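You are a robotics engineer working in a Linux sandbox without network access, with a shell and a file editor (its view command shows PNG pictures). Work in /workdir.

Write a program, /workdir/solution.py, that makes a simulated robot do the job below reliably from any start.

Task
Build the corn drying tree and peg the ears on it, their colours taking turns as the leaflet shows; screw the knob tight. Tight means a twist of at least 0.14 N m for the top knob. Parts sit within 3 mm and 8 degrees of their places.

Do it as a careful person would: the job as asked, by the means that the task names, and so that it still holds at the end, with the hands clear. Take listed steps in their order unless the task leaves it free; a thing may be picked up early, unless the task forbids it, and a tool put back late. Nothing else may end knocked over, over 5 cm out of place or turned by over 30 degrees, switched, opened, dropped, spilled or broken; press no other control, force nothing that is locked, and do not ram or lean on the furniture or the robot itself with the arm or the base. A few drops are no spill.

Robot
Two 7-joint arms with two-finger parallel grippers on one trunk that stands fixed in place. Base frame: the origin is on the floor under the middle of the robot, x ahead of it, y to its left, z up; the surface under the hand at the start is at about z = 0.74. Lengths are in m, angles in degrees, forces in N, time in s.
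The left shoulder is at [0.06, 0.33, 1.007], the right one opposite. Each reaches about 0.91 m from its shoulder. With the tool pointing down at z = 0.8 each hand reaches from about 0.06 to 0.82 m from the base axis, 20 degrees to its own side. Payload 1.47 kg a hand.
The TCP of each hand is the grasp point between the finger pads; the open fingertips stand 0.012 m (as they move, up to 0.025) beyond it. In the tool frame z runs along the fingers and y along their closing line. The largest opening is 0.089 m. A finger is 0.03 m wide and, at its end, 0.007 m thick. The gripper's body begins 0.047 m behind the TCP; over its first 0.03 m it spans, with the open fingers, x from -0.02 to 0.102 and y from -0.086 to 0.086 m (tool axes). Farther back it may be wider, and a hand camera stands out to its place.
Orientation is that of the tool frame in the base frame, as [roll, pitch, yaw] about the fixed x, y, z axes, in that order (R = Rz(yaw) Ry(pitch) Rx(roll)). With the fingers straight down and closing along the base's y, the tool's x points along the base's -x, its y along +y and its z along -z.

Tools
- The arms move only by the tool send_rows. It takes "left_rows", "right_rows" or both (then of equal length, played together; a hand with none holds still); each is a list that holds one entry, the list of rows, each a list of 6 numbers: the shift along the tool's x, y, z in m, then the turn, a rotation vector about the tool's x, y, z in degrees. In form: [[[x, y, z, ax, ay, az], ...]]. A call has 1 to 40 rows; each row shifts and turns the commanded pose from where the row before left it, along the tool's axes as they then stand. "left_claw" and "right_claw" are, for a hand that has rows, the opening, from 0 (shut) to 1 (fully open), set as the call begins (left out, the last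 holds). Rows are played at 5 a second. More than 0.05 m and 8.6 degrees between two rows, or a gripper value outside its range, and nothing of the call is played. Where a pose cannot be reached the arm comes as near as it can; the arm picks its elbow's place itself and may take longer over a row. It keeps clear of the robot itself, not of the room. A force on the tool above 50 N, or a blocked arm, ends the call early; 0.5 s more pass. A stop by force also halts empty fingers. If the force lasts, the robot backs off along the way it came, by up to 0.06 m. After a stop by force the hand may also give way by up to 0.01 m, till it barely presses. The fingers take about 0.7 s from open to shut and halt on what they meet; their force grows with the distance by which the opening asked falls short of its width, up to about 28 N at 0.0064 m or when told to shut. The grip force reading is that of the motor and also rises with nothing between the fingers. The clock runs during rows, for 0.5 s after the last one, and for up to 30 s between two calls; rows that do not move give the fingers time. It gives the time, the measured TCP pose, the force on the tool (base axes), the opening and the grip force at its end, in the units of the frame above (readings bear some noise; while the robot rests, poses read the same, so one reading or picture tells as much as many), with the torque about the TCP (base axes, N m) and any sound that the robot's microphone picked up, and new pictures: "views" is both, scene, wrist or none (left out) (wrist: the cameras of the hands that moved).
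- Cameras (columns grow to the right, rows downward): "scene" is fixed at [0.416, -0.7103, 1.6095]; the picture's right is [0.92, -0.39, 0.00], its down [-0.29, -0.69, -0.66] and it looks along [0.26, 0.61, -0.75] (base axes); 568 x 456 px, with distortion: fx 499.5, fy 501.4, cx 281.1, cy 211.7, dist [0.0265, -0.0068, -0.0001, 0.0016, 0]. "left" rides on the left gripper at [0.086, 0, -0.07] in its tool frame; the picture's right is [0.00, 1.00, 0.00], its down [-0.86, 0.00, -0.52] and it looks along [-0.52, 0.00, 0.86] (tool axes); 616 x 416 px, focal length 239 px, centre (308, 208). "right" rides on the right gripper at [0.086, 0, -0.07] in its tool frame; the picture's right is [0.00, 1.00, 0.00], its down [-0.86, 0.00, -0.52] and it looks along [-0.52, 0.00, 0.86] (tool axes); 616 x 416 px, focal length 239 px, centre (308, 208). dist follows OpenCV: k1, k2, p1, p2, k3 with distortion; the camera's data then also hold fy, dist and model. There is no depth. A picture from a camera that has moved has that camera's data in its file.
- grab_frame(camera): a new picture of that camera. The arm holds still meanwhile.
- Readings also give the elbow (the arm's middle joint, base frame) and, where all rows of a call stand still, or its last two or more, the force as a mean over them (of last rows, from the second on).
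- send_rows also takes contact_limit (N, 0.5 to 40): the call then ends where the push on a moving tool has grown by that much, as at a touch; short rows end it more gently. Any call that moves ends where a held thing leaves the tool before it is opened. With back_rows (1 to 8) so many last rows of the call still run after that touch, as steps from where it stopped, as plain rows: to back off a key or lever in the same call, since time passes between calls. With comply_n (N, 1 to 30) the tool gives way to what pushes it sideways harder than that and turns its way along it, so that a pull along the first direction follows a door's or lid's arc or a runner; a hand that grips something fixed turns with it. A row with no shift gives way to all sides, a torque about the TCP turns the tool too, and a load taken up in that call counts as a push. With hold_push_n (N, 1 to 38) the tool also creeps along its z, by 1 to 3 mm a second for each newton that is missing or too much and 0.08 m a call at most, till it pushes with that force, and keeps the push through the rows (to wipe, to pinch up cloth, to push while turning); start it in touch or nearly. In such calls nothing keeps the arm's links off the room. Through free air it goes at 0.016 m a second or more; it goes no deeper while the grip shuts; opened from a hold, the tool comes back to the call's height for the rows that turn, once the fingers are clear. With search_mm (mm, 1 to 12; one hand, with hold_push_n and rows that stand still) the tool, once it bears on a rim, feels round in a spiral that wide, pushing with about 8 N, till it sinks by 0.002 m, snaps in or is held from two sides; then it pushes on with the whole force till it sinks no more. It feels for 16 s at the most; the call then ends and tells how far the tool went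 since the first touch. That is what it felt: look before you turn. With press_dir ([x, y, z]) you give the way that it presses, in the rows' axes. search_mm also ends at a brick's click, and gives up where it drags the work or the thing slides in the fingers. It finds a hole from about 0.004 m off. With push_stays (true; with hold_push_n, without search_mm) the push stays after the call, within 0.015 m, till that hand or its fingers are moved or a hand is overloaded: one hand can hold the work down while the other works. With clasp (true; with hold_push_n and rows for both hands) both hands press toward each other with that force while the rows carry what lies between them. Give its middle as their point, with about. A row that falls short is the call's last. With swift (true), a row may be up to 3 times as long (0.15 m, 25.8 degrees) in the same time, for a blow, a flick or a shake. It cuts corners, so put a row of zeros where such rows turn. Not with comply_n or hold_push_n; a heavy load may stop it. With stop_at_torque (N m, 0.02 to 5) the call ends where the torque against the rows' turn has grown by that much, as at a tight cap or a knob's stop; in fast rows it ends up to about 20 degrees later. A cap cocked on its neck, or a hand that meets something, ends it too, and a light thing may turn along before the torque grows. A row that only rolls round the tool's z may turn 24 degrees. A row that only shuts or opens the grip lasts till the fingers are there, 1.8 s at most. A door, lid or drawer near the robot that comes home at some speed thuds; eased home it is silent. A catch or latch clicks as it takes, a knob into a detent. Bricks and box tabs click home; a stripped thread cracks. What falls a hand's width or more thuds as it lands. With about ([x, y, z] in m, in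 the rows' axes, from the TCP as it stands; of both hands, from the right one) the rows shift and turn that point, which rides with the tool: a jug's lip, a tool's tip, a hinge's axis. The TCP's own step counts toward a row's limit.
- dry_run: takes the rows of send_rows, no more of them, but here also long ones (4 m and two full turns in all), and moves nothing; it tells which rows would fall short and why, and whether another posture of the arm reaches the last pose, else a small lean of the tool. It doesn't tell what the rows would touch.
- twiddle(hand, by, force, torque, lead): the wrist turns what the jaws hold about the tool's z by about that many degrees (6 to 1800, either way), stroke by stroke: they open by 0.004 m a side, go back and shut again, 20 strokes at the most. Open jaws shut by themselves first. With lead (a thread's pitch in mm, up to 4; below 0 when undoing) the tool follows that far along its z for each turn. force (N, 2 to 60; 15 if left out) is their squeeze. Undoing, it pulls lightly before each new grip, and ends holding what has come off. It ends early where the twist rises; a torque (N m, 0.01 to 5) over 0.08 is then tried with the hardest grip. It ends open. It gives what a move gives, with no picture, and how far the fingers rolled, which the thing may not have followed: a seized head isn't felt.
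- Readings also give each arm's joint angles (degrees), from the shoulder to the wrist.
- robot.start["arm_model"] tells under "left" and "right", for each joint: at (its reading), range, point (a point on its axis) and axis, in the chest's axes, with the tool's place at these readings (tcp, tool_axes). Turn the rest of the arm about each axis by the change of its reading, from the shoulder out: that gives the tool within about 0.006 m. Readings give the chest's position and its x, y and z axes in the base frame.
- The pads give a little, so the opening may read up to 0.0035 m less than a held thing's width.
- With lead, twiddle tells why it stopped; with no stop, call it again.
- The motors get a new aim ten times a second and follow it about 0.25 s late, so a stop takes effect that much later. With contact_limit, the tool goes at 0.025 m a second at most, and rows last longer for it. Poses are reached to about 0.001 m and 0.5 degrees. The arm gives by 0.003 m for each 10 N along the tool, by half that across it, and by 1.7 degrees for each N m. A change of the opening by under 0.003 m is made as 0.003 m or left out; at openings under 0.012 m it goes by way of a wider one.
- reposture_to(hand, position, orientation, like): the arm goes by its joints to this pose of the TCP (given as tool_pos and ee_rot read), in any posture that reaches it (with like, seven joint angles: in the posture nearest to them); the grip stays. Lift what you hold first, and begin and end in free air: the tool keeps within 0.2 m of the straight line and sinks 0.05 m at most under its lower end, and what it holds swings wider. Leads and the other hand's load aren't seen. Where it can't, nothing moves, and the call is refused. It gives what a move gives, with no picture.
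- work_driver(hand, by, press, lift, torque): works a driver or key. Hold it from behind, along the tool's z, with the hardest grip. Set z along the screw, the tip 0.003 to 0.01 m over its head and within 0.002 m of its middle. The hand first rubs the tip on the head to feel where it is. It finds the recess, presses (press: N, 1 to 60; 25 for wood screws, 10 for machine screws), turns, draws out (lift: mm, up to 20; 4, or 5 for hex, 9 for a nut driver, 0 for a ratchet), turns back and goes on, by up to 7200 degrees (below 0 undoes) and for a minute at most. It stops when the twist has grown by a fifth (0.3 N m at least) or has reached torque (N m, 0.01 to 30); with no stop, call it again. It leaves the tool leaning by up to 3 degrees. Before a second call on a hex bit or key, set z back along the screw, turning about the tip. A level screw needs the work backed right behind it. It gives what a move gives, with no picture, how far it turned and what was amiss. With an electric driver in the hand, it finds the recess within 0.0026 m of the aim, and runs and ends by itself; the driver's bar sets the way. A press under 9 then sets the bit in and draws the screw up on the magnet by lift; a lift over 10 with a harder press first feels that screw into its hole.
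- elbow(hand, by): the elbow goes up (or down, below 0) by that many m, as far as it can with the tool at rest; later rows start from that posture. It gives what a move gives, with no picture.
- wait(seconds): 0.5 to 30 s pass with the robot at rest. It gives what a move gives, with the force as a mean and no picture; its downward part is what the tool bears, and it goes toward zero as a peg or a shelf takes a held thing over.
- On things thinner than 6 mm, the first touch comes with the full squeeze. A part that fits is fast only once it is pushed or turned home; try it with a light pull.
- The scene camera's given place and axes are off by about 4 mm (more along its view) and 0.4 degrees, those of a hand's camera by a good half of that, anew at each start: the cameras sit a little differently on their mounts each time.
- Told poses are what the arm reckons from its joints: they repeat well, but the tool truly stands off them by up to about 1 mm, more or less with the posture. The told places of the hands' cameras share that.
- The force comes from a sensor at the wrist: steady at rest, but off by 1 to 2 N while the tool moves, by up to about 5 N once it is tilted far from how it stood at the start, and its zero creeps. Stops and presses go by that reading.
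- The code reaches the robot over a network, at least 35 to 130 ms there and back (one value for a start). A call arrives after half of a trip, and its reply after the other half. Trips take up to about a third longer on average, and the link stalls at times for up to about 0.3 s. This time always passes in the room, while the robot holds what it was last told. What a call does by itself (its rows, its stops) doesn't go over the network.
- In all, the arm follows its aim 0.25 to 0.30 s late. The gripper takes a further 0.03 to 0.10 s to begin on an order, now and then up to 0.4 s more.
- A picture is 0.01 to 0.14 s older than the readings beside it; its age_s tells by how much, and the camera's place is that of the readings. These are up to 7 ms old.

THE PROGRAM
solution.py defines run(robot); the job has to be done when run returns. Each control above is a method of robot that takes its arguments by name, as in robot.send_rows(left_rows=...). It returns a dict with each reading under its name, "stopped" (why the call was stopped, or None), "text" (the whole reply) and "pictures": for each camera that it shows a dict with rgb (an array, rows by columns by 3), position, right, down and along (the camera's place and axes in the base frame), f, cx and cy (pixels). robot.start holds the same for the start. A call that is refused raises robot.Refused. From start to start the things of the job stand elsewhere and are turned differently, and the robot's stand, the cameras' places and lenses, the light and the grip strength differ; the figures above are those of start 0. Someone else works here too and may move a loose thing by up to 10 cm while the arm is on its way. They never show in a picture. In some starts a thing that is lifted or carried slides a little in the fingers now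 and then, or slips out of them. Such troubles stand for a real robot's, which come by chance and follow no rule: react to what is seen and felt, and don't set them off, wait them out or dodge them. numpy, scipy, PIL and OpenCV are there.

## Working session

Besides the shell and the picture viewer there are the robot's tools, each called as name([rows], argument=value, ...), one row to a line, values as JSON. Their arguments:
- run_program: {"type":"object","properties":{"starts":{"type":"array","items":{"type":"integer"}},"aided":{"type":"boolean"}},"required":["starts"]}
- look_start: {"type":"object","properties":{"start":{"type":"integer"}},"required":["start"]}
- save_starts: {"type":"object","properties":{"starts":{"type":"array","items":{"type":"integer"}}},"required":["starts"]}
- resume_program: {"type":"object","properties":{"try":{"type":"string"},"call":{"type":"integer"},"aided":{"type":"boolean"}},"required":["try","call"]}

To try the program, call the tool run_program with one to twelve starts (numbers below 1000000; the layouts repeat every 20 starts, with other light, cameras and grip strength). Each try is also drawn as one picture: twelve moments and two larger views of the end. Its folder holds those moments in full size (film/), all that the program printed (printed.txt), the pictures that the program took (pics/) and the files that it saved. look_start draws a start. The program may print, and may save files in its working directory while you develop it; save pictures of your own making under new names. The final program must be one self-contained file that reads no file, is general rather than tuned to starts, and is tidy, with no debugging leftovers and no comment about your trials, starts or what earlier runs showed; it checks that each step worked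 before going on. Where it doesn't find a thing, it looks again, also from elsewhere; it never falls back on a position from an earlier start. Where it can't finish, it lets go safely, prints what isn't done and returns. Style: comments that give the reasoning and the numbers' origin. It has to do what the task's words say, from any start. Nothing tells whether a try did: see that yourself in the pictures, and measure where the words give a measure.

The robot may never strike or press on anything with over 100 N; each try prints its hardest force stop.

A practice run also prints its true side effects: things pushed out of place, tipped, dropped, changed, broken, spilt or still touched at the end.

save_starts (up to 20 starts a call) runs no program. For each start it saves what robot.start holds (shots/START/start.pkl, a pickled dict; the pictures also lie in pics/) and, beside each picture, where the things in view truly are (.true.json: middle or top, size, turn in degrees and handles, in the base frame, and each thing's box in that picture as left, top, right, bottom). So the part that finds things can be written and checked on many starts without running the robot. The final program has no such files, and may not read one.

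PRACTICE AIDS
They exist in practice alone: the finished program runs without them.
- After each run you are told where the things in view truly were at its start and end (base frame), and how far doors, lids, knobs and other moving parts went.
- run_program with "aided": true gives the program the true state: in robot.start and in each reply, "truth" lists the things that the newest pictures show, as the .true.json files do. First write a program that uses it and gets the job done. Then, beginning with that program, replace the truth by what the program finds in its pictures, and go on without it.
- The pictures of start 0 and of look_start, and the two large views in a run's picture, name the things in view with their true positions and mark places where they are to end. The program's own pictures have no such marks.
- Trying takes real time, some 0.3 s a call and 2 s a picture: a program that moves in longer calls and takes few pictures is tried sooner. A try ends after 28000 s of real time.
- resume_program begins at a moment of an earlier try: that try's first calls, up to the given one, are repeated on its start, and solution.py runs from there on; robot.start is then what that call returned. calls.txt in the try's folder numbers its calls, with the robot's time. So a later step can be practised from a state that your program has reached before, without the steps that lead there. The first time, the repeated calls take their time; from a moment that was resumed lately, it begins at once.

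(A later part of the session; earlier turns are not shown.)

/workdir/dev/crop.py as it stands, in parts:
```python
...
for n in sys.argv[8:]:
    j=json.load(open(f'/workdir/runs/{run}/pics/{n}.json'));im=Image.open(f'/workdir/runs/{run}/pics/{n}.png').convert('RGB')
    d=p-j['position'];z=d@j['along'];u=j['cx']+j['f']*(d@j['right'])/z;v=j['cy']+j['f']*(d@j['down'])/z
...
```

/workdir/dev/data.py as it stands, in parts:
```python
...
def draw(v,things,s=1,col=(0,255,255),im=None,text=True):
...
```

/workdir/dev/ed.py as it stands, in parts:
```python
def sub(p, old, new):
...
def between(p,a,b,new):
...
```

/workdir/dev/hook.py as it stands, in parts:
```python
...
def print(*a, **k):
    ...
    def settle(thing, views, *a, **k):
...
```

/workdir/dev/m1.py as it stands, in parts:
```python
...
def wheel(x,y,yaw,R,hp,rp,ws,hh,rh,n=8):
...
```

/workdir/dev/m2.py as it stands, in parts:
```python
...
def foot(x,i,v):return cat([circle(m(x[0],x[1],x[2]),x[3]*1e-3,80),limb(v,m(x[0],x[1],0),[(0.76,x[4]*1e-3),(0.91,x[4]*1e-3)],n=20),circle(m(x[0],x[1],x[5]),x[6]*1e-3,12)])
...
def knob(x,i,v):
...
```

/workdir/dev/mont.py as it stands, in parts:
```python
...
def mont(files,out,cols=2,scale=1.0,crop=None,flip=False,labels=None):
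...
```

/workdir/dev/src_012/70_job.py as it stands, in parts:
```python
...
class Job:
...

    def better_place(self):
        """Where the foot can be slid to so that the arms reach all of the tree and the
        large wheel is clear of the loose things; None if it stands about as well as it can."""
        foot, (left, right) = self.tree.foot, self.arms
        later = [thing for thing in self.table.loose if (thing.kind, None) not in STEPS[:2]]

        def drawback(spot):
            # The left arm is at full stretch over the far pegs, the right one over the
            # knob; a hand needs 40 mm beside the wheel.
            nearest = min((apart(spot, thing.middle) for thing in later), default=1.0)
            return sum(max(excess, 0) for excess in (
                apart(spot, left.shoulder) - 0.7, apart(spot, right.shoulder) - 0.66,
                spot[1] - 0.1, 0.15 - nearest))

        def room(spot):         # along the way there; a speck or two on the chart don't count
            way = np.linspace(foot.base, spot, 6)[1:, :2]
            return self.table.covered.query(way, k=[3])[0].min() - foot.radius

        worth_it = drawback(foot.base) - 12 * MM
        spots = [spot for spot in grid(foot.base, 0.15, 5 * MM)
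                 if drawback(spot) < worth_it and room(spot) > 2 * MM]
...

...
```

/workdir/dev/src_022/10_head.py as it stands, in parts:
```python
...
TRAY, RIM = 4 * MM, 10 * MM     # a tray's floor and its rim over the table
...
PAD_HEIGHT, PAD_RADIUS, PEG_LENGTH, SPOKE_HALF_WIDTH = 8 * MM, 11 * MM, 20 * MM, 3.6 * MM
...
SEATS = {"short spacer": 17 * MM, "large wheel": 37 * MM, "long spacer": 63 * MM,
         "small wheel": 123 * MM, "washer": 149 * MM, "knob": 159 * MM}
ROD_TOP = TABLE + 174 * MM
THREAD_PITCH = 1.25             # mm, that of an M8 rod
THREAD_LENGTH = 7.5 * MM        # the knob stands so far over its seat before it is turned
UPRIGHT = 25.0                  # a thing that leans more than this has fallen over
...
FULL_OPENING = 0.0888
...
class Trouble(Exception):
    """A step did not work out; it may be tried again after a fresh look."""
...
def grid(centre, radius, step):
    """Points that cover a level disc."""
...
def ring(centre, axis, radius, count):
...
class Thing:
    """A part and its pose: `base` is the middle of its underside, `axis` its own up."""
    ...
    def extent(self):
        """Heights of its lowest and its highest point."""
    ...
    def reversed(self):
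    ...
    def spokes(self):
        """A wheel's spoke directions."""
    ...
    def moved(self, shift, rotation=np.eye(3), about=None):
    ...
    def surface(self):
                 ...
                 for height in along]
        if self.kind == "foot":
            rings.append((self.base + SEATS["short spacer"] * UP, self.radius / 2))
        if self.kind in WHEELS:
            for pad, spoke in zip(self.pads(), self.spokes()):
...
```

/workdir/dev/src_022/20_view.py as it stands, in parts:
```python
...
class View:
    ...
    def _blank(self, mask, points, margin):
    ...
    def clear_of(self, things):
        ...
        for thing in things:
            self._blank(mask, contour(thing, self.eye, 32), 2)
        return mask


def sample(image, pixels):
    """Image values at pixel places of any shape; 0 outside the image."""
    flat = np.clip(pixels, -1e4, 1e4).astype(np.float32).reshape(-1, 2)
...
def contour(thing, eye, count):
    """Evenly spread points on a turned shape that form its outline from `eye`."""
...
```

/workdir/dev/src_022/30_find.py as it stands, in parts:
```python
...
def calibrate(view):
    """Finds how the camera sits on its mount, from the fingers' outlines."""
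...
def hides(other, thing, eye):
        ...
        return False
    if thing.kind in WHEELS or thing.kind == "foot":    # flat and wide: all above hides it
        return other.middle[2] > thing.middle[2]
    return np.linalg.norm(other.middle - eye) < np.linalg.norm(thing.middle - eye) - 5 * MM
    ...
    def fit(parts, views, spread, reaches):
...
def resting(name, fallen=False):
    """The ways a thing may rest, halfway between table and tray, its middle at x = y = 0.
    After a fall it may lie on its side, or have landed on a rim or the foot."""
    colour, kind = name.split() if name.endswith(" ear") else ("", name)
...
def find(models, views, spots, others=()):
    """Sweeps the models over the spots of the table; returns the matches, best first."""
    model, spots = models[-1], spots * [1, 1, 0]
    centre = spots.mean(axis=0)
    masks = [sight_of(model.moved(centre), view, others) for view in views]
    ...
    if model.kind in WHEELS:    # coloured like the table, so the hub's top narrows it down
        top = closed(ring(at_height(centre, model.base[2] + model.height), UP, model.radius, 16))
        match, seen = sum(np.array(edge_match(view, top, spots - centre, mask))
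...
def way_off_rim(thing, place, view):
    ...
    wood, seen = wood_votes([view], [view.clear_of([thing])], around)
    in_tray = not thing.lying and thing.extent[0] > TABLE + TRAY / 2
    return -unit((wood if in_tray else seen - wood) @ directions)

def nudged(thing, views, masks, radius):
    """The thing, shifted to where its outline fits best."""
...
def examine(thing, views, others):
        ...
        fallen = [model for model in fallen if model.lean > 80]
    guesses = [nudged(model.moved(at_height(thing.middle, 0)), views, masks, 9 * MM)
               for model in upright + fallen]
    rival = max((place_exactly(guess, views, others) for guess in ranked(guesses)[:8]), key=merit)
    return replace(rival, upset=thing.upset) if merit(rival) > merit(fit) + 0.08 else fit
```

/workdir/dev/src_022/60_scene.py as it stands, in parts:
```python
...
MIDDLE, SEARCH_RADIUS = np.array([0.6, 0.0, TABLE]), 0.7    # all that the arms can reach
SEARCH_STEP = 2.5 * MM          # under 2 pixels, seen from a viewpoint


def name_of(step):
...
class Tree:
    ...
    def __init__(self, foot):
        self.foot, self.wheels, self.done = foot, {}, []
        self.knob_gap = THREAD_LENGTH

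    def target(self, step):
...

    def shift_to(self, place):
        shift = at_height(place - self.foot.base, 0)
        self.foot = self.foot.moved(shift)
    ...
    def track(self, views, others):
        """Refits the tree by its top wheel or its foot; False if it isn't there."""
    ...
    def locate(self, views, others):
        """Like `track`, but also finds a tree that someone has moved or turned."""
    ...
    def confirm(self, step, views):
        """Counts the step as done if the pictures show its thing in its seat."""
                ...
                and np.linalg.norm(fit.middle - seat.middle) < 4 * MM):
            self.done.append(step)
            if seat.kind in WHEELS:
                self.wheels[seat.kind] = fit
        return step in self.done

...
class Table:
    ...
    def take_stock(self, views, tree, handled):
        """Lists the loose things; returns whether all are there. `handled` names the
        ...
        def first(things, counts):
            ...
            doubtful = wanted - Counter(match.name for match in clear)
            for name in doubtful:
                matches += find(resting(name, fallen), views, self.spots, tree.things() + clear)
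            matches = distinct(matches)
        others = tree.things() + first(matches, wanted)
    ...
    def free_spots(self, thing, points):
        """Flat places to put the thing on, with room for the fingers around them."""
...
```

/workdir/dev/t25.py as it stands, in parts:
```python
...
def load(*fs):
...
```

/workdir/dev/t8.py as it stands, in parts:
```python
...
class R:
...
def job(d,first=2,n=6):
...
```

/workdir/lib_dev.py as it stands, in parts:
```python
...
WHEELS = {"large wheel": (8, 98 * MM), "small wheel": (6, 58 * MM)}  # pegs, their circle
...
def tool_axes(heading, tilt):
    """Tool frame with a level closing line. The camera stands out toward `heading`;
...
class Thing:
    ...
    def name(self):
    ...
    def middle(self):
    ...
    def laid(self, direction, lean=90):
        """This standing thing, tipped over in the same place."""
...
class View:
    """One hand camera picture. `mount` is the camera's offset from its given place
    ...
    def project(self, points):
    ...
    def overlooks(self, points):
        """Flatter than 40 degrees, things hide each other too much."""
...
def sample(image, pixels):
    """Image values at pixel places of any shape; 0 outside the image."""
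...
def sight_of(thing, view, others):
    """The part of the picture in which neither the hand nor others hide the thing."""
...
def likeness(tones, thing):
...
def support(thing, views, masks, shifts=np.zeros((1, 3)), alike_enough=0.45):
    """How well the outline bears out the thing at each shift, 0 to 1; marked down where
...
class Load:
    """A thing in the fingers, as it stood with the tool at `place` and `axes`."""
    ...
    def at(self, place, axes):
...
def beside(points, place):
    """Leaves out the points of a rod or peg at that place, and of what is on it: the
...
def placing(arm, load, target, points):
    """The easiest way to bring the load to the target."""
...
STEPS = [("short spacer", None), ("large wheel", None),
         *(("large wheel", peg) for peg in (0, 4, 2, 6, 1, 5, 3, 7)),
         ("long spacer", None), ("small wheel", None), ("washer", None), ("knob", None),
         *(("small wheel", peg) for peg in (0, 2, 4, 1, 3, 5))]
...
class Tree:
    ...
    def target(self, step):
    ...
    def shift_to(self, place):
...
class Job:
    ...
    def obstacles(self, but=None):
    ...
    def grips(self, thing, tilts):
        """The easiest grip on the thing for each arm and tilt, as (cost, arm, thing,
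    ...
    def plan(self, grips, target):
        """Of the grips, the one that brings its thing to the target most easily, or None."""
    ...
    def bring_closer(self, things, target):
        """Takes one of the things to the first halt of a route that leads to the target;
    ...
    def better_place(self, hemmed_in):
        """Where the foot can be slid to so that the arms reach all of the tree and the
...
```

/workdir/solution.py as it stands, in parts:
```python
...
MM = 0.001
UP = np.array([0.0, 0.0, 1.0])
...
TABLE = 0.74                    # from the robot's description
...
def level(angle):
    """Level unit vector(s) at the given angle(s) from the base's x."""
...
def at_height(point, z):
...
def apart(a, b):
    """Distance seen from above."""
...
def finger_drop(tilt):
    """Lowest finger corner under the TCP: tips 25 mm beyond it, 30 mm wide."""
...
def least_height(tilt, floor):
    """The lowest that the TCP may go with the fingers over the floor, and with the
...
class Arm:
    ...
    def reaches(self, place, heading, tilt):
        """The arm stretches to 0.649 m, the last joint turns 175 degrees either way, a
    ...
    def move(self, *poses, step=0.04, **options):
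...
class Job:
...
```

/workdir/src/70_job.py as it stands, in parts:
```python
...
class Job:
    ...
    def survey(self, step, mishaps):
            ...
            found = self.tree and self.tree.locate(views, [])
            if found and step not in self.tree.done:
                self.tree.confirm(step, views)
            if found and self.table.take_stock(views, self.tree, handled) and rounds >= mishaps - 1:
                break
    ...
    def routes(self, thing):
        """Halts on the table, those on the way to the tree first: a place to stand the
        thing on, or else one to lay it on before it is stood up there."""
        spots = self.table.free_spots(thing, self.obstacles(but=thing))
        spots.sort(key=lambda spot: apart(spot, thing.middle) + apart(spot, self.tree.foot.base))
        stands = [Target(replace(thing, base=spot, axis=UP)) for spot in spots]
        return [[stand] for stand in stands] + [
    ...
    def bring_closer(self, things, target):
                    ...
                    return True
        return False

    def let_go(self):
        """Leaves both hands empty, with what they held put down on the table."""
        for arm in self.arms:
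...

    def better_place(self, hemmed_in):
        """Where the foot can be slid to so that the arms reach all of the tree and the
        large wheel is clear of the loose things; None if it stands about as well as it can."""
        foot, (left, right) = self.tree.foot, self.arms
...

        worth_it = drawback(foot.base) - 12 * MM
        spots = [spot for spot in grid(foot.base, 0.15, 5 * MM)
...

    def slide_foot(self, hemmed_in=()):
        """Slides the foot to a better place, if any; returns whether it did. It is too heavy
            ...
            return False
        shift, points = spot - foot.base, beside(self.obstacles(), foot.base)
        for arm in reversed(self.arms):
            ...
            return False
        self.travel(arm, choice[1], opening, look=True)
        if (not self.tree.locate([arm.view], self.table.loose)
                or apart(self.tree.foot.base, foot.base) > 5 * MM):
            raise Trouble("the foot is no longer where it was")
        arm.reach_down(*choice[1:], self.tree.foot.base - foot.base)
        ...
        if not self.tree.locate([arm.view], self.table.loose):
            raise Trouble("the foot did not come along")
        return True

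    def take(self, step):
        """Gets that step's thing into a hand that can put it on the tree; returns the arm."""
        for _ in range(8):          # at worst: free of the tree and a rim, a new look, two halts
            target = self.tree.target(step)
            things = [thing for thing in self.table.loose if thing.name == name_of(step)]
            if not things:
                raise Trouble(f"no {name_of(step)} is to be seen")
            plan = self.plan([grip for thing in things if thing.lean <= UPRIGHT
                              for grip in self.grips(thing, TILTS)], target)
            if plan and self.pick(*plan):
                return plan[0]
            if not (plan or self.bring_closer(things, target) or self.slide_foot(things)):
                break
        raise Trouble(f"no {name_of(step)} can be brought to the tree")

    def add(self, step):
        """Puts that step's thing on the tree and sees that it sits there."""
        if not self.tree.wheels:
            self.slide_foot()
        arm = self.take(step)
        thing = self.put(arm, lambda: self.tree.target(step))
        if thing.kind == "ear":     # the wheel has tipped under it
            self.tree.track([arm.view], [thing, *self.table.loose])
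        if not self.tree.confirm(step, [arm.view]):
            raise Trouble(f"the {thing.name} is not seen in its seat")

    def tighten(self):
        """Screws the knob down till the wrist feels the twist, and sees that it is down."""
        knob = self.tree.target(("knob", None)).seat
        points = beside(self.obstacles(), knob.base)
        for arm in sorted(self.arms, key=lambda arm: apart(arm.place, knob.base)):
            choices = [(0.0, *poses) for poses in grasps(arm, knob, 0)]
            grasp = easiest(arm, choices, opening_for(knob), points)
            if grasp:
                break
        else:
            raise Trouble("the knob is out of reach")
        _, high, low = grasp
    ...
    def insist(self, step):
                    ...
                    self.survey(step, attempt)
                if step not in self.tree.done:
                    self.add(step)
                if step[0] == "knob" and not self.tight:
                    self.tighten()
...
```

```bash
cd /workdir
cat dev/t8.py; echo ------; cat dev/t29.py; ls dev; python3 - <<'E'
import json,glob
for f in glob.glob('/workdir/shots/0/pics/*scene*.true.json'):
    j=json.load(open(f));print([t for t in (j['things'] if isinstance(j,dict) else j) if 'foot' in t['name']])
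E
```

```text
from data import *
class R:
    Refused=KeyError
def job(d,first=2,n=6):
    st=int(d.split('start')[1]);V=[v for v in runlog(d,only=range(first,first+n)) if v]
    r=R();r.start=pickle.load(open(f'/workdir/shots/{st%20}/start.pkl','rb'));j=Job(r);calls=[]
    j.look_around=lambda h:(calls.append(h),V if h==0 else [])[1]
    t0=time.time();j.survey(STEPS[0],0);print(d,'rounds',len(calls),j.tree.foot.base,len(j.table.loose),round(time.time()-t0,1),'s; area',j.table.spots.min(0)[:2],j.table.spots.max(0)[:2],'min',min((round(t.score,2),t.name) for t in j.table.loose))
    return j
if __name__=='__main__':
  for d in sys.argv[1:]:
    j=job(d);t0=time.time();s=j.better_place(());print('  better',s,round(time.time()-t0,1))
    if s is not None:j.tree.shift_to(s)
    t0=time.time()
    for step in STEPS:
        tg=j.tree.target(step);p=j.plan([g for t in j.table.loose if t.name==tg.seat.name for g in j.grips(t,TILTS)],tg)
        if p:
            a,t,hi,lo=p;L=Load(t,lo[0],tool_axes(*lo[1:]));put=placing(a,L,tg,j.obstacles(t));j.table.loose.remove(t)
            print(f' {tg.seat.name[:3]} {a.side[0]} h{lo[1]:.0f} t{lo[2]}>h{put[2][1]:.0f} c{put[0]:.1f}'+'',end=' |')
        else: print('  NONE',step,end=' |')
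        if tg.seat.kind in WHEELS:j.tree.wheels[tg.seat.kind]=tg.seat
        j.tree.done.append(step)
    print(round(time.time()-t0))
    k=j.tree.target(('knob',None)).seat;print('  knob reach',[bool(easiest(a,[(0,*g) for g in grasps(a,k,0)],opening_for(k),np.zeros((0,3)))) for a in j.arms],round(apart(k.base,j.arms[1].shoulder),3))
------
# offline: replay the first survey after each drop; list the dropped thing's fit and the plan for it
from t23 import *
import copy
class Go(Exception):pass
def slide(j,h,out):
    def travel(a,p,*_,**k): raise Go(f'{a.side[0]} h{p[1]:.0f} t{p[2]}')
    j.travel=travel
    try: return Job.slide_foot(j,h)
    except Go as e: s=j.better_place(h);out.append(f'slide{(s-j.tree.foot.base)[:2]} {e};');j.tree.shift_to(s);return True
def planned(j,name):
    j=copy.copy(j);j.table=copy.deepcopy(j.table);out=[];step=next(s for s in STEPS if name_of(s)==name and s not in j.tree.done);t0=time.time()
    j.pick=lambda a,th,hi,lo:(out.append(f'{a.side[0]} h{lo[1]:.0f} t{lo[2]}'),j.table.loose.remove(th))
    j.set_down=lambda a,h:(out.append(f"{'bed' if h.seat.lying else 'stand'}{h.seat.middle[:2].round(2)}"),j.table.loose.append(h.seat))
    j.tree=copy.deepcopy(j.tree);j.slide_foot=lambda h=():slide(j,h,out)
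    def put(*a): raise Trouble('OK')
    j.put=put
    try: j.add(step)
    except Trouble as e: out.append('OK' if 'OK' in str(e) else f'FAIL {j.better_place([t for t in j.table.loose if t.name==name])}')
    return ' '.join(out)+f' {time.time()-t0:.0f}s'
if __name__=='__main__':
  for d in sys.argv[1:]:
    log,G=surveys(d);j=job(d);j.dir='/workdir/runs/'+d;L=open(j.dir+'/trace.txt').read()
    for m in re.finditer(r'## DROP (.*?) \[',L):
        n=re.search(r'look_around.* PIC(\d+) ',L[m.end():]) or re.search(r'w8[89].* PIC(\d+) ',L[m.end():]);i=int(n[1]);name=m[1]
        V=[v for v in runlog(d,only=range(i,i+6)) if v];state(j,log,i);step=next(s for s in STEPS if name_of(s)==name and s not in j.tree.done)
        if j.tree.confirm(step,V): print('  ',i,name,'seated');continue
        t0=time.time();ok=j.table.take_stock(V,j.tree,name);x=min([t for t in j.table.loose if t.name==name],key=lambda t:t.score,default=None)
        T=[(t['centre'],t['tilt']) for t in alltruth(V) if NAMES.get(t['name'])==name]
        print('  ',i,name,T,'all' if ok else 'short',f'{time.time()-t0:.0f}s',x and f'{x.middle} lean{x.lean:.0f} s{x.score:.2f} r{apart(x.middle,j.tree.foot.base):.3f} '+planned(j,name),flush=True)
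around.sh
at.py
cache
crop.py
data.py
drop.py
drop2.py
e1.py
e2.py
e3.py
e4.py
e5.py
ed.py
f.sh
f1.py
hook.py
m1.py
m2.py
m3.py
m4.py
m5.py
mont.py
show.py
solution_010.py
src_010
src_012
src_015
src_022
t1.py
t10.py
t11.py
t12.py
t13.py
t14.py
t15.py
t16.py
t17.py
t18.py
t19.py
t2.py
t20.py
t21.py
t22.py
t23.py
t24.py
t25.py
t26.py
t27.py
t28.py
t29.py
t3.py
t30.py
t31.py
t32.py
t33.py
t34.py
t35.py
t36.py
t37.py
t38.py
t39.py
t4.py
t40.py
t41.py
t5.py
t6.py
t7.py
t8.py
t9.py
tr.sh
twist.py
vlib.py
xf.npy
xlib.py
[{'name': 'drying tree foot', 'centre': [0.616, -0.098, 0.827], 'size': [0.17, 0.17, 0.174], 'yaw': -176.0, 'tilt': 0, 'foot_top_z': [0.74, 0.914], 'box': [219, 201, 298, 290]}]
```

```bash
cd /workdir/dev && nproc && cat > t50.py <<'E'
# offline: can each part be taken off the tree again and stood on the table?
from t8 import *
def built(d,upto):
    j=job(d);s=j.better_place(())
    if s is not None:j.tree.shift_to(s)
    for step in STEPS[:STEPS.index(upto)]:
        tg=j.tree.target(step);a,t,hi,lo=j.plan([g for t in j.table.loose if t.name==tg.seat.name for g in j.grips(t,TILTS)],tg);j.table.loose.remove(t)
        if tg.seat.kind in WHEELS:
            L=Load(t,lo[0],tool_axes(*lo[1:]));p=placing(a,L,tg,j.obstacles(t))[2];j.tree.wheels[tg.seat.kind]=replace(tg.seat,yaw=L.at(p[0],tool_axes(*p[1:])).yaw)
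        j.tree.done.append(step)
    return j
if __name__=='__main__':
  for d in sys.argv[1:]:
    j=built(d,('knob',None));out=[]
    j.pick=lambda a,th,hi,lo:(out.append(f'{th.name[:3]} {a.side[0]} h{lo[1]:.0f} t{lo[2]}'),j.table.loose.remove(th))
    j.set_down=lambda a,h:(out.append(f"{'bed' if h.seat.lying else ''}{h.seat.middle[:2].round(2)};"),j.table.loose.append(h.seat))
    t0=time.time()
    while len(j.tree.done)>1:
        step=j.tree.done[-1];tg=j.tree.target(step);j.tree.done.pop()
        if step[1] is None:j.tree.wheels.pop(step[0],None)
        j.table.loose.append(tg.seat)
        if not j.bring_closer([tg.seat],tg):out.append(f'NONE {step} grips {[(g[1].side,g[4][2]) for g in j.grips(tg.seat,WIDE_TILTS)]};');j.table.loose.remove(tg.seat)
    print('  ',' '.join(out),round(time.time()-t0))
E
for r in 120 121 123 126; do python3 t50.py 015_start$r > /tmp/o$r 2>&1 & done; wait; cat /tmp/o12?
```

```text
2
015_start120 rounds 1 [ 0.617 -0.1    0.74 ] 20 42.2 s; area [ 0.367 -0.698] [1.297 0.623] min (np.float64(0.86), 'knob')
   was l h-80 t34 [0.72 0.  ]; sma r h20 t12 [ 0.72 -0.36]; lon r h90 t46 [0.54 0.03]; red r h65 t24 [ 0.78 -0.09]; red r h45 t-10 [ 0.45 -0.12]; red r h-55 t-32 [ 0.75 -0.18]; red r h35 t0 [0.6  0.06]; yel r h65 t24 [ 0.78 -0.03]; yel r h35 t0 [ 0.44 -0.18]; yel r h15 t0 [ 0.54 -0.3 ]; yel r h5 t12 [0.66 0.06]; lar r h-70 t58 [ 0.54 -0.36]; 51
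015_start121 rounds 1 [0.68  0.006 0.74 ] 20 36.5 s; area [ 0.415 -0.698] [1.295 0.688] min (np.float64(0.85), 'cream ear')
   was r h-65 t-10 [0.57 0.09]; sma r h15 t12 [ 0.78 -0.28]; lon l h-95 t46 [0.66 0.12]; red l h-55 t34 [0.81 0.03]; red r h65 t0 [ 0.51 -0.05]; red r h15 t0 [ 0.59 -0.22]; red l h-25 t0 [0.72 0.12]; yel r h55 t34 [ 0.84 -0.09]; yel r h35 t0 [0.5  0.06]; yel r h25 t0 [ 0.48 -0.12]; yel l h-45 t24 [0.78 0.09]; lar r h105 t58 [ 0.59 -0.28]; 55
015_start123 rounds 1 [0.501 0.069 0.74 ] 20 44.2 s; area [ 0.222 -0.698] [1.295 0.688] min (np.float64(0.82), 'knob')
   was r h-30 t-20 [ 0.6  -0.03]; sma r h40 t-10 [ 0.57 -0.26]; lon l h-90 t46 [ 0.39 -0.03]; red l h-25 t-10 [0.66 0.12]; red l h-75 t0 [0.3  0.07]; red r h15 t0 [ 0.48 -0.09]; red l h-15 t0 [0.63 0.18]; yel r h35 t0 [ 0.54 -0.09]; yel l h-25 t0 [ 0.42 -0.09]; yel r h45 t0 [ 0.3  -0.05]; yel l h-25 t0 [0.69 0.18]; lar r h-5 t34 [ 0.39 -0.26]; 55
015_start126 rounds 1 [0.598 0.049 0.74 ] 20 44.8 s; area [ 0.27  -0.698] [1.297 0.667] min (np.float64(0.77), 'washer')
   was r h-65 t-20 [ 0.63 -0.09]; sma r h55 t12 [ 0.62 -0.31]; lon l h15 t46 [0.45 0.03]; red l h-35 t12 [0.75 0.09]; red l h-55 t0 [0.45 0.09]; red r h25 t0 [ 0.54 -0.09]; red l h-15 t0 [0.72 0.15]; yel r h25 t12 [ 0.69 -0.09]; yel l h-25 t-10 [ 0.45 -0.03]; yel r h15 t0 [ 0.48 -0.09]; yel l h-15 t0 [0.72 0.21]; lar r h85 t34 [ 0.44 -0.31]; 54
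```

```bash
cd /workdir && cat > dev/probe.py <<'E'


def run(robot):
    j=Job(robot); j.survey(STEPS[0],0); a=j.arms[1]; f=j.tree.foot.base; print(f)
    for r in (125,82,72,60,48,36):
        h=20; t=-30
        p=f+level(h)*r*MM
        j.travel(a,(at_height(p,least_height(t,TABLE+0.03)),h,t),0)
        a.feel((at_height(p,TABLE+finger_drop(t)-0.003),h,t),limit=2,step=1*MM)
        c=a.place+a.axes@np.array([15,0,25])*MM
        print(r,'corner r',round(apart(c,f)/MM,1),'z',round((c[2]-TABLE)/MM,1),bool(a.reply['stopped']))
        a.move(a.shifted(0.02*UP))
E
cat src/*.py dev/probe.py > solution.py
```

```text
(no output)
```

run_program(starts=[3], aided=true)

```text
start 3: the program crashed; ended at 53 s after 11 calls; force stops 0; side effects: none; picture: runs/023_start3/film.png
truly, at the start (base frame, m): drying tree foot middle [0.502, 0.068, 0.827], turned -70.0 degrees; short spacer middle [0.304, 0.065, 0.754], turned -91.0 degrees; large peg wheel middle [0.388, -0.26, 0.758], turned -90.0 degrees; yellow corn ear middle [0.586, 0.401, 0.776], turned -37.0 degrees; red corn ear middle [0.312, 0.477, 0.772], turned -66.0 degrees; yellow corn ear middle [0.596, 0.458, 0.772], turned 56.0 degrees; red corn ear middle [0.337, 0.396, 0.776], turned 115.0 degrees; yellow corn ear middle [0.315, 0.254, 0.776], turned -90.0 degrees; red corn ear middle [0.445, 0.32, 0.776], turned -90.0 degrees; yellow corn ear middle [0.501, 0.464, 0.772], turned 93.0 degrees; red corn ear middle [0.365, 0.227, 0.776], turned -157.0 degrees; long spacer middle [0.301, -0.047, 0.774], turned -91.0 degrees; small peg wheel middle [0.57, -0.26, 0.758], turned -90.0 degrees; purple corn ear middle [0.554, 0.293, 0.776], turned 121.0 degrees; cream corn ear middle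 [0.445, 0.386, 0.776], turned -90.0 degrees; purple corn ear middle [0.398, 0.343, 0.776], turned -72.0 degrees
truly, at the end (base frame, m): drying tree foot middle [0.502, 0.068, 0.827], turned -70.0 degrees; short spacer middle [0.304, 0.065, 0.754], turned -91.0 degrees; large peg wheel middle [0.388, -0.26, 0.758], turned -90.0 degrees; yellow corn ear middle [0.586, 0.401, 0.776], turned -37.0 degrees; red corn ear middle [0.312, 0.477, 0.772], turned -66.0 degrees; yellow corn ear middle [0.596, 0.458, 0.772], turned 56.0 degrees; red corn ear middle [0.337, 0.396, 0.776], turned 115.0 degrees; yellow corn ear middle [0.315, 0.254, 0.776], turned -90.0 degrees; red corn ear middle [0.445, 0.32, 0.776], turned -90.0 degrees; yellow corn ear middle [0.501, 0.464, 0.772], turned 93.0 degrees; red corn ear middle [0.365, 0.227, 0.776], turned -157.0 degrees; long spacer middle [0.301, -0.047, 0.774], turned -91.0 degrees; small peg wheel middle [0.57, -0.26, 0.758], turned -90.0 degrees; purple corn ear middle [0.554, 0.293, 0.776], turned 121.0 degrees; cream corn ear middle [0.445, 0.386, 0.776], turned -90.0 degrees; purple corn ear middle [0.398, 0.343, 0.776], turned -72.0 degrees
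[0.50240815 0.06909289 0.74      ]
Traceback (most recent call last):
  File "solution.py", line 1759, in run
    j.travel(a,(at_height(p,least_height(t,TABLE+0.03)),h,t),0)
    ~~~~~~~~^^^^^^^^^^^^^^^^^^^^^^^^^^^^^^^^^^^^^^^^^^^^^^^^^^^
  File "solution.py", line 1435, in travel
    self.go(arm, pose, opening, look)
    ~~~~~~~^^^^^^^^^^^^^^^^^^^^^^^^^^
  File "solution.py", line 1425, in go
    arm.move(*way, opening=opening, look=look)
    ~~~~~~~~^^^^^^^^^^^^^^^^^^^^^^^^^^^^^^^^^^
  File "solution.py", line 908, in move
    raise Trouble(f"the {self.side} hand fell short of its aim")
<run_path>.Trouble: the right hand fell short of its aim
```

```bash
cd /workdir && cat > dev/probe.py <<'E'


def run(robot):
    j=Job(robot); j.survey(STEPS[0],0); a=j.arms[1]; f=j.tree.foot.base; t=-28
    for r in (100,82,72,60,48,36):
        h=min((h for h in range(-110,-50,10) if a.reaches(f+level(h)*r*MM+0.03*UP,h,t)),key=abs)
        p=f+level(h)*r*MM
        j.travel(a,(at_height(p,least_height(t,TABLE+0.03)),h,t),0)
        a.feel((at_height(p,TABLE+finger_drop(t)-0.003),h,t),limit=2,step=1*MM)
        c=a.place+a.axes@np.array([15,0,25])*MM
        print(r,h,'corner r',round(apart(c,f)/MM,1),'z',round((c[2]-TABLE)/MM,1),bool(a.reply['stopped']))
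        a.move(a.shifted(0.02*UP))
E
cat src/*.py dev/probe.py > solution.py
```

```text
(no output)
```

run_program(starts=[3], aided=true)

```text
start 3: the program ran to its end; ended at 107 s after 27 calls; force stops 0; side effects: none; picture: runs/024_start3/film.png
truly, at the start (base frame, m): drying tree foot middle [0.502, 0.068, 0.827], turned -70.0 degrees; short spacer middle [0.304, 0.065, 0.754], turned -91.0 degrees; large peg wheel middle [0.388, -0.26, 0.758], turned -90.0 degrees; yellow corn ear middle [0.586, 0.401, 0.776], turned -37.0 degrees; red corn ear middle [0.312, 0.477, 0.772], turned -66.0 degrees; yellow corn ear middle [0.596, 0.458, 0.772], turned 56.0 degrees; red corn ear middle [0.337, 0.396, 0.776], turned 115.0 degrees; yellow corn ear middle [0.315, 0.254, 0.776], turned -90.0 degrees; red corn ear middle [0.445, 0.32, 0.776], turned -90.0 degrees; yellow corn ear middle [0.501, 0.464, 0.772], turned 93.0 degrees; red corn ear middle [0.365, 0.227, 0.776], turned -157.0 degrees; long spacer middle [0.301, -0.047, 0.774], turned -91.0 degrees; small peg wheel middle [0.57, -0.26, 0.758], turned -90.0 degrees; purple corn ear middle [0.554, 0.293, 0.776], turned 121.0 degrees; cream corn ear middle [0.445, 0.386, 0.776], turned -90.0 degrees; purple corn ear middle [0.398, 0.343, 0.776], turned -72.0 degrees
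truly, at the end (base frame, m): drying tree foot middle [0.502, 0.068, 0.827], turned -70.0 degrees; short spacer middle [0.304, 0.065, 0.754], turned -91.0 degrees; large peg wheel middle [0.388, -0.26, 0.758], turned -90.0 degrees; yellow corn ear middle [0.586, 0.401, 0.776], turned -37.0 degrees; red corn ear middle [0.312, 0.477, 0.772], turned -66.0 degrees; yellow corn ear middle [0.596, 0.458, 0.772], turned 56.0 degrees; red corn ear middle [0.337, 0.396, 0.776], turned 115.0 degrees; yellow corn ear middle [0.315, 0.254, 0.776], turned -90.0 degrees; red corn ear middle [0.445, 0.32, 0.776], turned -90.0 degrees; yellow corn ear middle [0.501, 0.464, 0.772], turned 93.0 degrees; red corn ear middle [0.365, 0.227, 0.776], turned -157.0 degrees; long spacer middle [0.301, -0.047, 0.774], turned -91.0 degrees; small peg wheel middle [0.57, -0.26, 0.758], turned -90.0 degrees; purple corn ear middle [0.554, 0.293, 0.776], turned 121.0 degrees; cream corn ear middle [0.445, 0.386, 0.776], turned -90.0 degrees; purple corn ear middle [0.398, 0.343, 0.776], turned -72.0 degrees
100 -60 corner r 102.5 z -0.5 True
82 -60 corner r 83.4 z 9.7 True
72 -60 corner r 73.9 z 11.6 True
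60 -60 corner r 62.0 z 12.7 True
48 -60 corner r 49.4 z 14.0 True
36 -60 corner r 38.0 z 15.2 True
```

```bash
cd /workdir/dev && python3 - <<'E'
from ed import *
sub('10_head.py','''        if self.kind == "foot":
            rings.append((self.base + SEATS["short spacer"] * UP, self.radius / 2))
''','')
sub('30_find.py','''    After a fall it may lie on its side, or have landed on a rim or the foot."""''',
'''    After a fall it may lie on its side, or have landed on a rim."""''')
sub('30_find.py','''    """Sweeps the models over the spots of the table; returns the matches, best first."""
    model, spots = models[-1], spots * [1, 1, 0]
''','''    """Sweeps the models over the spots, all of one height; returns the matches, best first."""
    model, spots = models[-1], spots - TABLE * UP
''')
sub('30_find.py','''ring(at_height(centre, model.base[2] + model.height), UP, model.radius, 16)''','''ring(centre + model.reversed().base, UP, model.radius, 16)''')
sub('30_find.py','''    in_tray = not thing.lying and thing.extent[0] > TABLE + TRAY / 2
''','''    in_tray = not thing.lying and abs(thing.extent[0] - TABLE - TRAY) < TRAY / 2
''')
sub('30_find.py','''    guesses = [nudged(model.moved(at_height(thing.middle, 0)), views, masks, 9 * MM)
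               for model in upright + fallen]
''','''    on_tree = any(other.kind == "foot" and apart(other.base, thing.middle) < other.radius
                  for other in others)
    spot = at_height(thing.middle, on_tree * (fit.extent[0] - upright[0].base[2]))
    guesses = [nudged(model.moved(spot), views, masks, 9 * MM) for model in upright + fallen]
''')
sub('60_scene.py','''SEARCH_STEP = 2.5 * MM          # under 2 pixels, seen from a viewpoint
''','''SEARCH_STEP = 2.5 * MM          # under 2 pixels, seen from a viewpoint
TREE_ROOM = 0.185               # the filled large wheel's radius plus half the hand's width
''')
sub('60_scene.py','''        self.foot, self.wheels, self.done = foot, {}, []
''','''        self.foot, self.wheels, self.done = foot, {}, []
        self.undone = []            # steps taken back to get at something that fell in
''')
sub('60_scene.py','''    def shift_to(self, place):
''','''    def ledges(self):
        """Spots where a fallen thing may rest: on the foot's top, and on each wheel's spokes."""
        discs = [(RIM, self.foot.radius)] + [
            (SEATS[kind] + PAD_HEIGHT / 2, WHEELS[kind][1] - PAD_RADIUS) for kind in self.wheels]
        return [beside(grid(self.foot.base + height * UP, radius, SEARCH_STEP), self.foot.base)
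                for height, radius in discs]

    def hems_in(self, place):
        return apart(place, self.foot.base) < TREE_ROOM

    def undo(self):
        """Counts the last step as not done; returns its target."""
        kind, peg = step = self.done.pop()
        target = self.target(step)
        self.undone.append(step)
        if peg is None:
            self.wheels.pop(kind, None)
        return target

    def shift_to(self, place):
''')
sub('60_scene.py','''            self.done.append(step)
            if seat.kind in WHEELS:
''','''            self.done.append(step)
            self.undone = self.undone[:-1]
            if seat.kind in WHEELS:
''')
sub('60_scene.py','''            for name in doubtful:
                matches += find(resting(name, fallen), views, self.spots, tree.things() + clear)
''','''            for name, spots in itertools.product(doubtful, [self.spots] + tree.ledges() * fallen):
                matches += find(resting(name, fallen), views, spots, tree.things() + clear)
''')
sub('70_job.py','''            if found and step not in self.tree.done:
                self.tree.confirm(step, views)
''','''            if found and step not in self.tree.done:
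                self.tree.confirm([step, *self.tree.undone][-1], views)
''')
sub('70_job.py','''        """Halts on the table, those on the way to the tree first: a place to stand the
        thing on, or else one to lay it on before it is stood up there."""
        spots = self.table.free_spots(thing, self.obstacles(but=thing))
        spots.sort(key=lambda spot: apart(spot, thing.middle) + apart(spot, self.tree.foot.base))
''','''        """Halts clear of the tree, those on bare wood and on the way to it first: a place
        to stand the thing on, or else one to lay it on before it is stood up there."""
        spots = [spot for spot in self.table.free_spots(thing, self.obstacles(but=thing))
                 if not self.tree.hems_in(spot)]
        spots.sort(key=lambda spot: (spot[2] > TABLE,
                                     apart(spot, thing.middle) + apart(spot, self.tree.foot.base)))
''')
between('70_job.py','    def better_place(','        worth_it =','''    def better_place(self):
        """Where the foot can be slid to so that the arms reach all of the tree and the
        large wheel is clear of the loose things; None if it stands about as well as it can."""
        foot, (left, right) = self.tree.foot, self.arms
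        later = [thing for thing in self.table.loose if (thing.kind, None) not in STEPS[:2]]

        def drawback(spot):
            # The left arm is at full stretch over the far pegs, the right one over the
            # knob. A hand needs 40 mm beside the wheel.
            gap = min((apart(spot, thing.middle) for thing in later), default=1.0)
            return sum(max(excess, 0) for excess in (
                apart(spot, left.shoulder) - 0.7, apart(spot, right.shoulder) - 0.66,
                spot[1] - 0.1, 0.15 - gap))

        def room(spot):         # along the way there; a speck or two on the chart don't count
            way = np.linspace(foot.base, spot, 6)[1:]
            return min([self.table.covered.query(way[:, :2], k=[3])[0].min(),
                        *(apart(point, thing.middle) for point in way for thing in self.table.loose)])

''')
between('70_job.py','    def slide_foot(','        shift, points = spot','''    def slide_foot(self):
        """Slides the foot to a better place, if any. It is too heavy to carry. Eased upward
        and pushed by a finger's face as far down its rod as the hand gets, it doesn't tip."""
        foot, opening, spot = self.tree.foot, 40 * MM, self.better_place()
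        if spot is None:
            return
''')
sub('70_job.py','''                break
        else:
            return False
        self.travel(arm, choice[1]''','''                break
        else:
            return
        self.travel(arm, choice[1]''')
between('70_job.py','''            raise Trouble("the foot did not come along")''','    def add(','''            raise Trouble("the foot did not come along")

    def trapped(self, step):
        return [thing for thing in self.table.loose
                if thing.name == name_of(step) and self.tree.hems_in(thing.middle)]

    def take_off(self):
        """Stands the thing that went onto the tree last back on the table."""
        if not self.tree.done or ("knob", None) in self.tree.done:
            raise Trouble("nothing can be taken off the tree to make room")
        target = self.tree.undo()
        self.table.loose.append(target.seat)
        self.bring_closer([target.seat], target)
        if self.tree.hems_in(self.table.loose[-1].middle):
            raise Trouble(f"the {target.seat.name} does not come off the tree")
        self.tree.track([next(self.look_around(0))], self.table.loose)  # its wheel has tipped

    def dig_out(self, step):
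        """Takes the tree apart till that step's thing, which has fallen into it or close
        by, can be put aside. Then builds the tree up again."""
        for _ in STEPS:
            if not self.trapped(step):
                break
            if not self.bring_closer(self.trapped(step), self.tree.target(step)):
                self.take_off()
        else:
            raise Trouble(f"the {name_of(step)} cannot be got out of the tree")
        while self.tree.undone and self.tree.undone[-1] != step:
            self.add(self.tree.undone[-1])

    def take(self, step):
        """Gets that step's thing into a hand that can put it on the tree; returns the arm."""
        for _ in range(8):          # at worst: free of the tree and a rim, a new look, two halts
            target = self.tree.target(step)
            things = [thing for thing in self.table.loose if thing.name == name_of(step)]
            if not things:
                raise Trouble(f"no {name_of(step)} is to be seen")
            plan = self.plan([grip for thing in things if thing.lean <= UPRIGHT
                              for grip in self.grips(thing, TILTS)], target)
            if plan and self.pick(*plan):
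                return plan[0]
            if not (plan or self.bring_closer(things, target)):
                if not self.trapped(step):
                    break
                self.dig_out(step)
        raise Trouble(f"no {name_of(step)} can be brought to the tree")

''')
sub('70_job.py','''                if step not in self.tree.done:
                    self.add(step)
''','''                if self.tree.undone:
                    self.dig_out(step)
                if step not in self.tree.done:
                    self.add(step)
''')
E
sed -i 's/better_place(())/better_place()/' t8.py t50.py
cat > t51.py <<'E'
# offline: start 173's pictures after the slip
from t50 import *
def views(run,names,mounts):
    out=[]
    for n in names:
        j=json.load(open(f'/workdir/runs/{run}/pics/{n}.json'));rgb=np.array(Image.open(f'/workdir/runs/{run}/pics/{n}.png').convert('RGB'))
        v=View({**j,'rgb':rgb},FULL_OPENING,mounts[n.split('_')[1]]);v.rgb=rgb;out.append(v)
    return out
run='022_start173';N=sorted((os.path.basename(f)[:-4] for f in glob.glob(f'/workdir/runs/{run}/pics/*t.png')),key=lambda n:int(n.split('_')[0]))
M={'left':np.zeros(3),'right':np.zeros(3)}
for v in views(run,N[:2],M):calibrate(v)
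r=R();r.start=pickle.load(open('/workdir/shots/13/start.pkl','rb'));j=Job(r);V=views(run,N[2:8],M);j.look_around=lambda h:V;j.survey(STEPS[0],0)
j.tree.shift_to(np.array([.643,-.011,0]));j.tree.done=STEPS[:10];j.tree.wheels['large wheel']=Thing('large wheel',np.array([.643,-.011,.777]),yaw=30.5)
i=N.index('141_right');V=views(run,N[i:i+6],M);print(N[i:i+6],j.tree.locate(V,[]));t0=time.time()
print(j.table.take_stock(V,j.tree,'long spacer'),time.time()-t0,[(t.middle,t.axis,t.score) for t in j.table.loose if t.name=='long spacer'])
out=[];j.pick=lambda a,th,hi,lo:(out.append(f'{th.name[:3]} {a.side[0]} h{lo[1]:.0f} t{lo[2]}'),j.table.loose.remove(th))
j.set_down=lambda a,h:(out.append(f"{'bed' if h.seat.lying else ''}{h.seat.middle[:2].round(2)};"),j.table.loose.append(h.seat))
j.look_around=lambda h:iter([0]);j.tree.track=lambda *a:1
def put(*a):raise Trouble('OK')
j.put=put;t0=time.time()
try:j.take(STEPS[10])
except Trouble as e:print(e)
print(' '.join(out),time.time()-t0)
E
python3 t51.py
```

```text
['141_right', '142_right', '143_right', '147_left', '148_left', '149_left'] True
False 21.15412735939026 []
no long spacer is to be seen
 3.5762786865234375e-05
```

```bash
cd /workdir/dev && sed -n '1,14p' t51.py > t52.py && cat >> t52.py <<'E'
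pickle.dump((j.tree,V,views(run,N[i:i+18],M)),open('cache/173.pkl','wb'))
E
python3 t52.py; cat > t53.py <<'E'
from data import *
tree,V,V18=pickle.load(open('cache/173.pkl','rb'));oth=tree.things()
m=resting('long spacer')[0].laid(0);m=m.moved(np.array([.570,-.019,.765])-m.middle)
for W in (V,V18):
    masks=[sight_of(m,v,oth) for v in W];W2=[v for v in W if v.overlooks(m.middle)]
    f=settle(m,W2,oth,shift=(3,3,4),lean=5);print(f.middle,f.axis,f.score,support(f,W,masks),support(f,W,masks,alike_enough=0),nudged(m,W,masks,.004).score)
    print([(x.middle,x.score) for x in find(resting('long spacer',True),W,tree.ledges()[0],oth)])
ims=[]
for v in V:
    if v.overlooks(m.middle):
        p=v.project(f.middle);print(p,sample(v.tones,p[None]),likeness(sample(v.tones,p[None]),f),support(f,[v],[sight_of(f,v,oth)],alike_enough=0))
        v.rgb=(v.rgb*(0.5+0.5*sight_of(f,v,oth))[...,None]).astype(np.uint8);im=np.pad(draw(v,[f],3,text=False),((300,300),(300,300),(0,0)));c=(p*3).astype(int)+300
        if 150<c[0]<2200 and 150<c[1]<1600: ims.append(im[c[1]-150:c[1]+150,c[0]-150:c[0]+150])
mont(ims,'/workdir/v/a.png',4,1)
E
python3 t53.py
```

```text
['141_right', '142_right', '143_right', '147_left', '148_left', '149_left'] True
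[ 0.57  -0.021  0.766] [ 0.989 -0.115  0.093] 0.7232375979112271 [0.373] [0.432] 0.32500163639311236
[]
[ 0.57  -0.02   0.767] [ 0.989 -0.128  0.076] 0.7311004784688995 [0.393] [0.454] 0.3742219508493482
[]
[273.357 148.196] [[-0.486 -0.009 -0.208]] [0.894] [0.579]
[133.399 254.445] [[-0.528 -0.012 -0.23 ]] [0.81] [0.046]
[76.249  2.324] [[0.088 0.198 1.209]] [0.] [0.129]
[372.48 145.55] [[-0.388 -0.041 -0.252]] [0.695] [0.687]
[510.664 253.205] [[-0.762  0.19   0.069]] [0.098] [0.298]
[580.43   -1.896] [[0. 0. 0.]] [0.164] [0.057]
```

View /workdir/v/a.png

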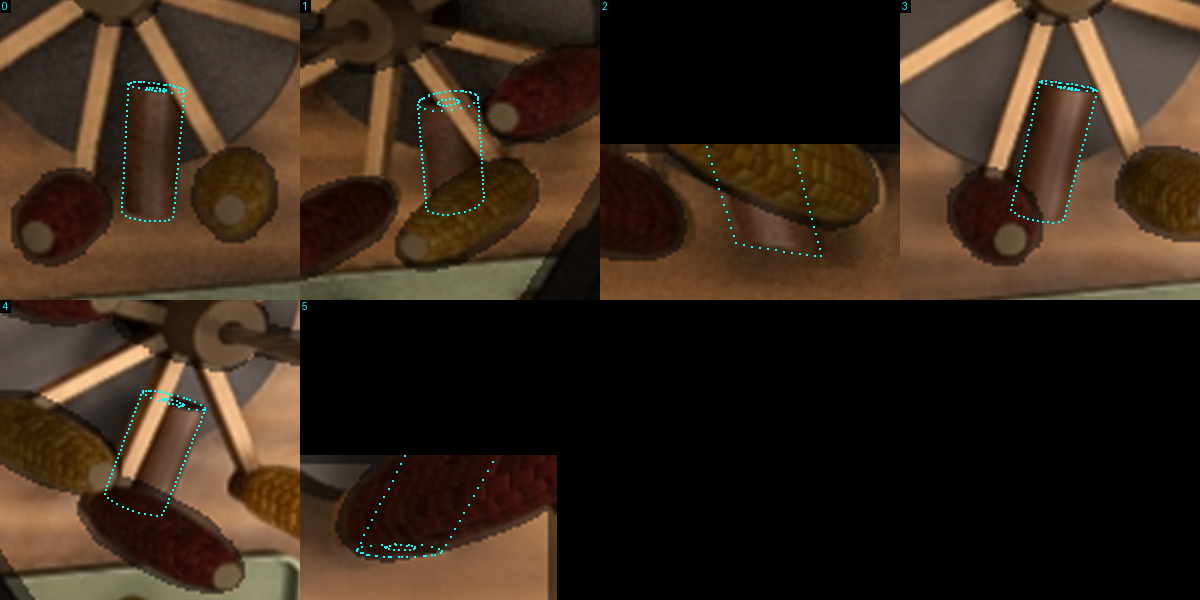

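```bash
cd /workdir/dev && python3 - <<'E'
from ed import *
sub('20_view.py','''            self._blank(mask, contour(thing, self.eye, 32), 2)
        return mask
''','''            self._blank(mask, contour(thing, self.eye, 32), 2)
            for spoke in thing.spokes() if thing.kind in WHEELS else ():
                root = ring(thing.base + PAD_HEIGHT / 2 * thing.axis, spoke, PAD_HEIGHT / 2, 8)
                self._blank(mask, np.vstack([root, root + WHEELS[thing.kind][1] * spoke]), 2)
        return mask
''')
sub('30_find.py','''    if thing.kind in WHEELS or thing.kind == "foot":    # flat and wide: all above hides it
''','''    if {thing.kind, other.kind} & {"foot", *WHEELS}:    # flat and wide: the higher one hides
''')
sub('60_scene.py','''            for name, spots in itertools.product(doubtful, [self.spots] + tree.ledges() * fallen):
                matches += find(resting(name, fallen), views, spots, tree.things() + clear)
''','''            for models in (resting(name, fallen) for name in doubtful):
                matches += find(models, views, self.spots, tree.things() + clear)
                matches += tree.find_within(models, views) if fallen else []
''')
between('60_scene.py','    def ledges(','    def hems_in','''    def find_within(self, models, views):
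        """Looks for a thing that has fallen onto the foot's top or a wheel's spokes, in the
        pictures from most nearly above: in the others the ears are in the way."""
        centre = self.foot.base
        views = sorted(views, key=lambda view: apart(view.eye, centre))[:len(views) // 3]
        discs = [(FOOT_TOP, self.foot.radius)] + [
            (SEATS[kind] + PAD_HEIGHT, WHEELS[kind][1] - 2 * PAD_RADIUS) for kind in self.wheels]
        matches = []
        for height, radius in discs:
            spots = grid(centre + (height - TRAY / 2) * UP, radius, SEARCH_STEP)
            matches += find(models, views, beside(spots, centre), self.things())
        return matches

''')
sub('10_head.py','''ROD_TOP = TABLE + 174 * MM
''','''FOOT_TOP = 13 * MM              # mean height of the foot's shallow cone, felt with a fingertip
ROD_TOP = TABLE + 174 * MM
''')
E
python3 t51.py
```

```text
['141_right', '142_right', '143_right', '147_left', '148_left', '149_left'] True
True 24.5479633808136 [(array([ 0.57 , -0.021,  0.766]), array([-0.986,  0.128, -0.106]), np.float64(0.8809523809523809))]
OK
red l h-45 t24 [0.81 0.09]; red l h5 t24 [0.81 0.15]; red l h-65 t34 [0.87 0.18]; red l h-75 t34 [0.87 0.24]; yel l h-35 t24 [0.81 0.3 ]; yel l h-75 t34 [0.87 0.33]; yel r h5 t0 [ 0.6  -0.48]; yel l h-65 t34 [0.87 0.39]; lar l h45 t58 [ 0.54 -0.29]; lon r h-7 t58 [ 0.54 -0.48]; lar r h-45 t12 18.713295221328735
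```

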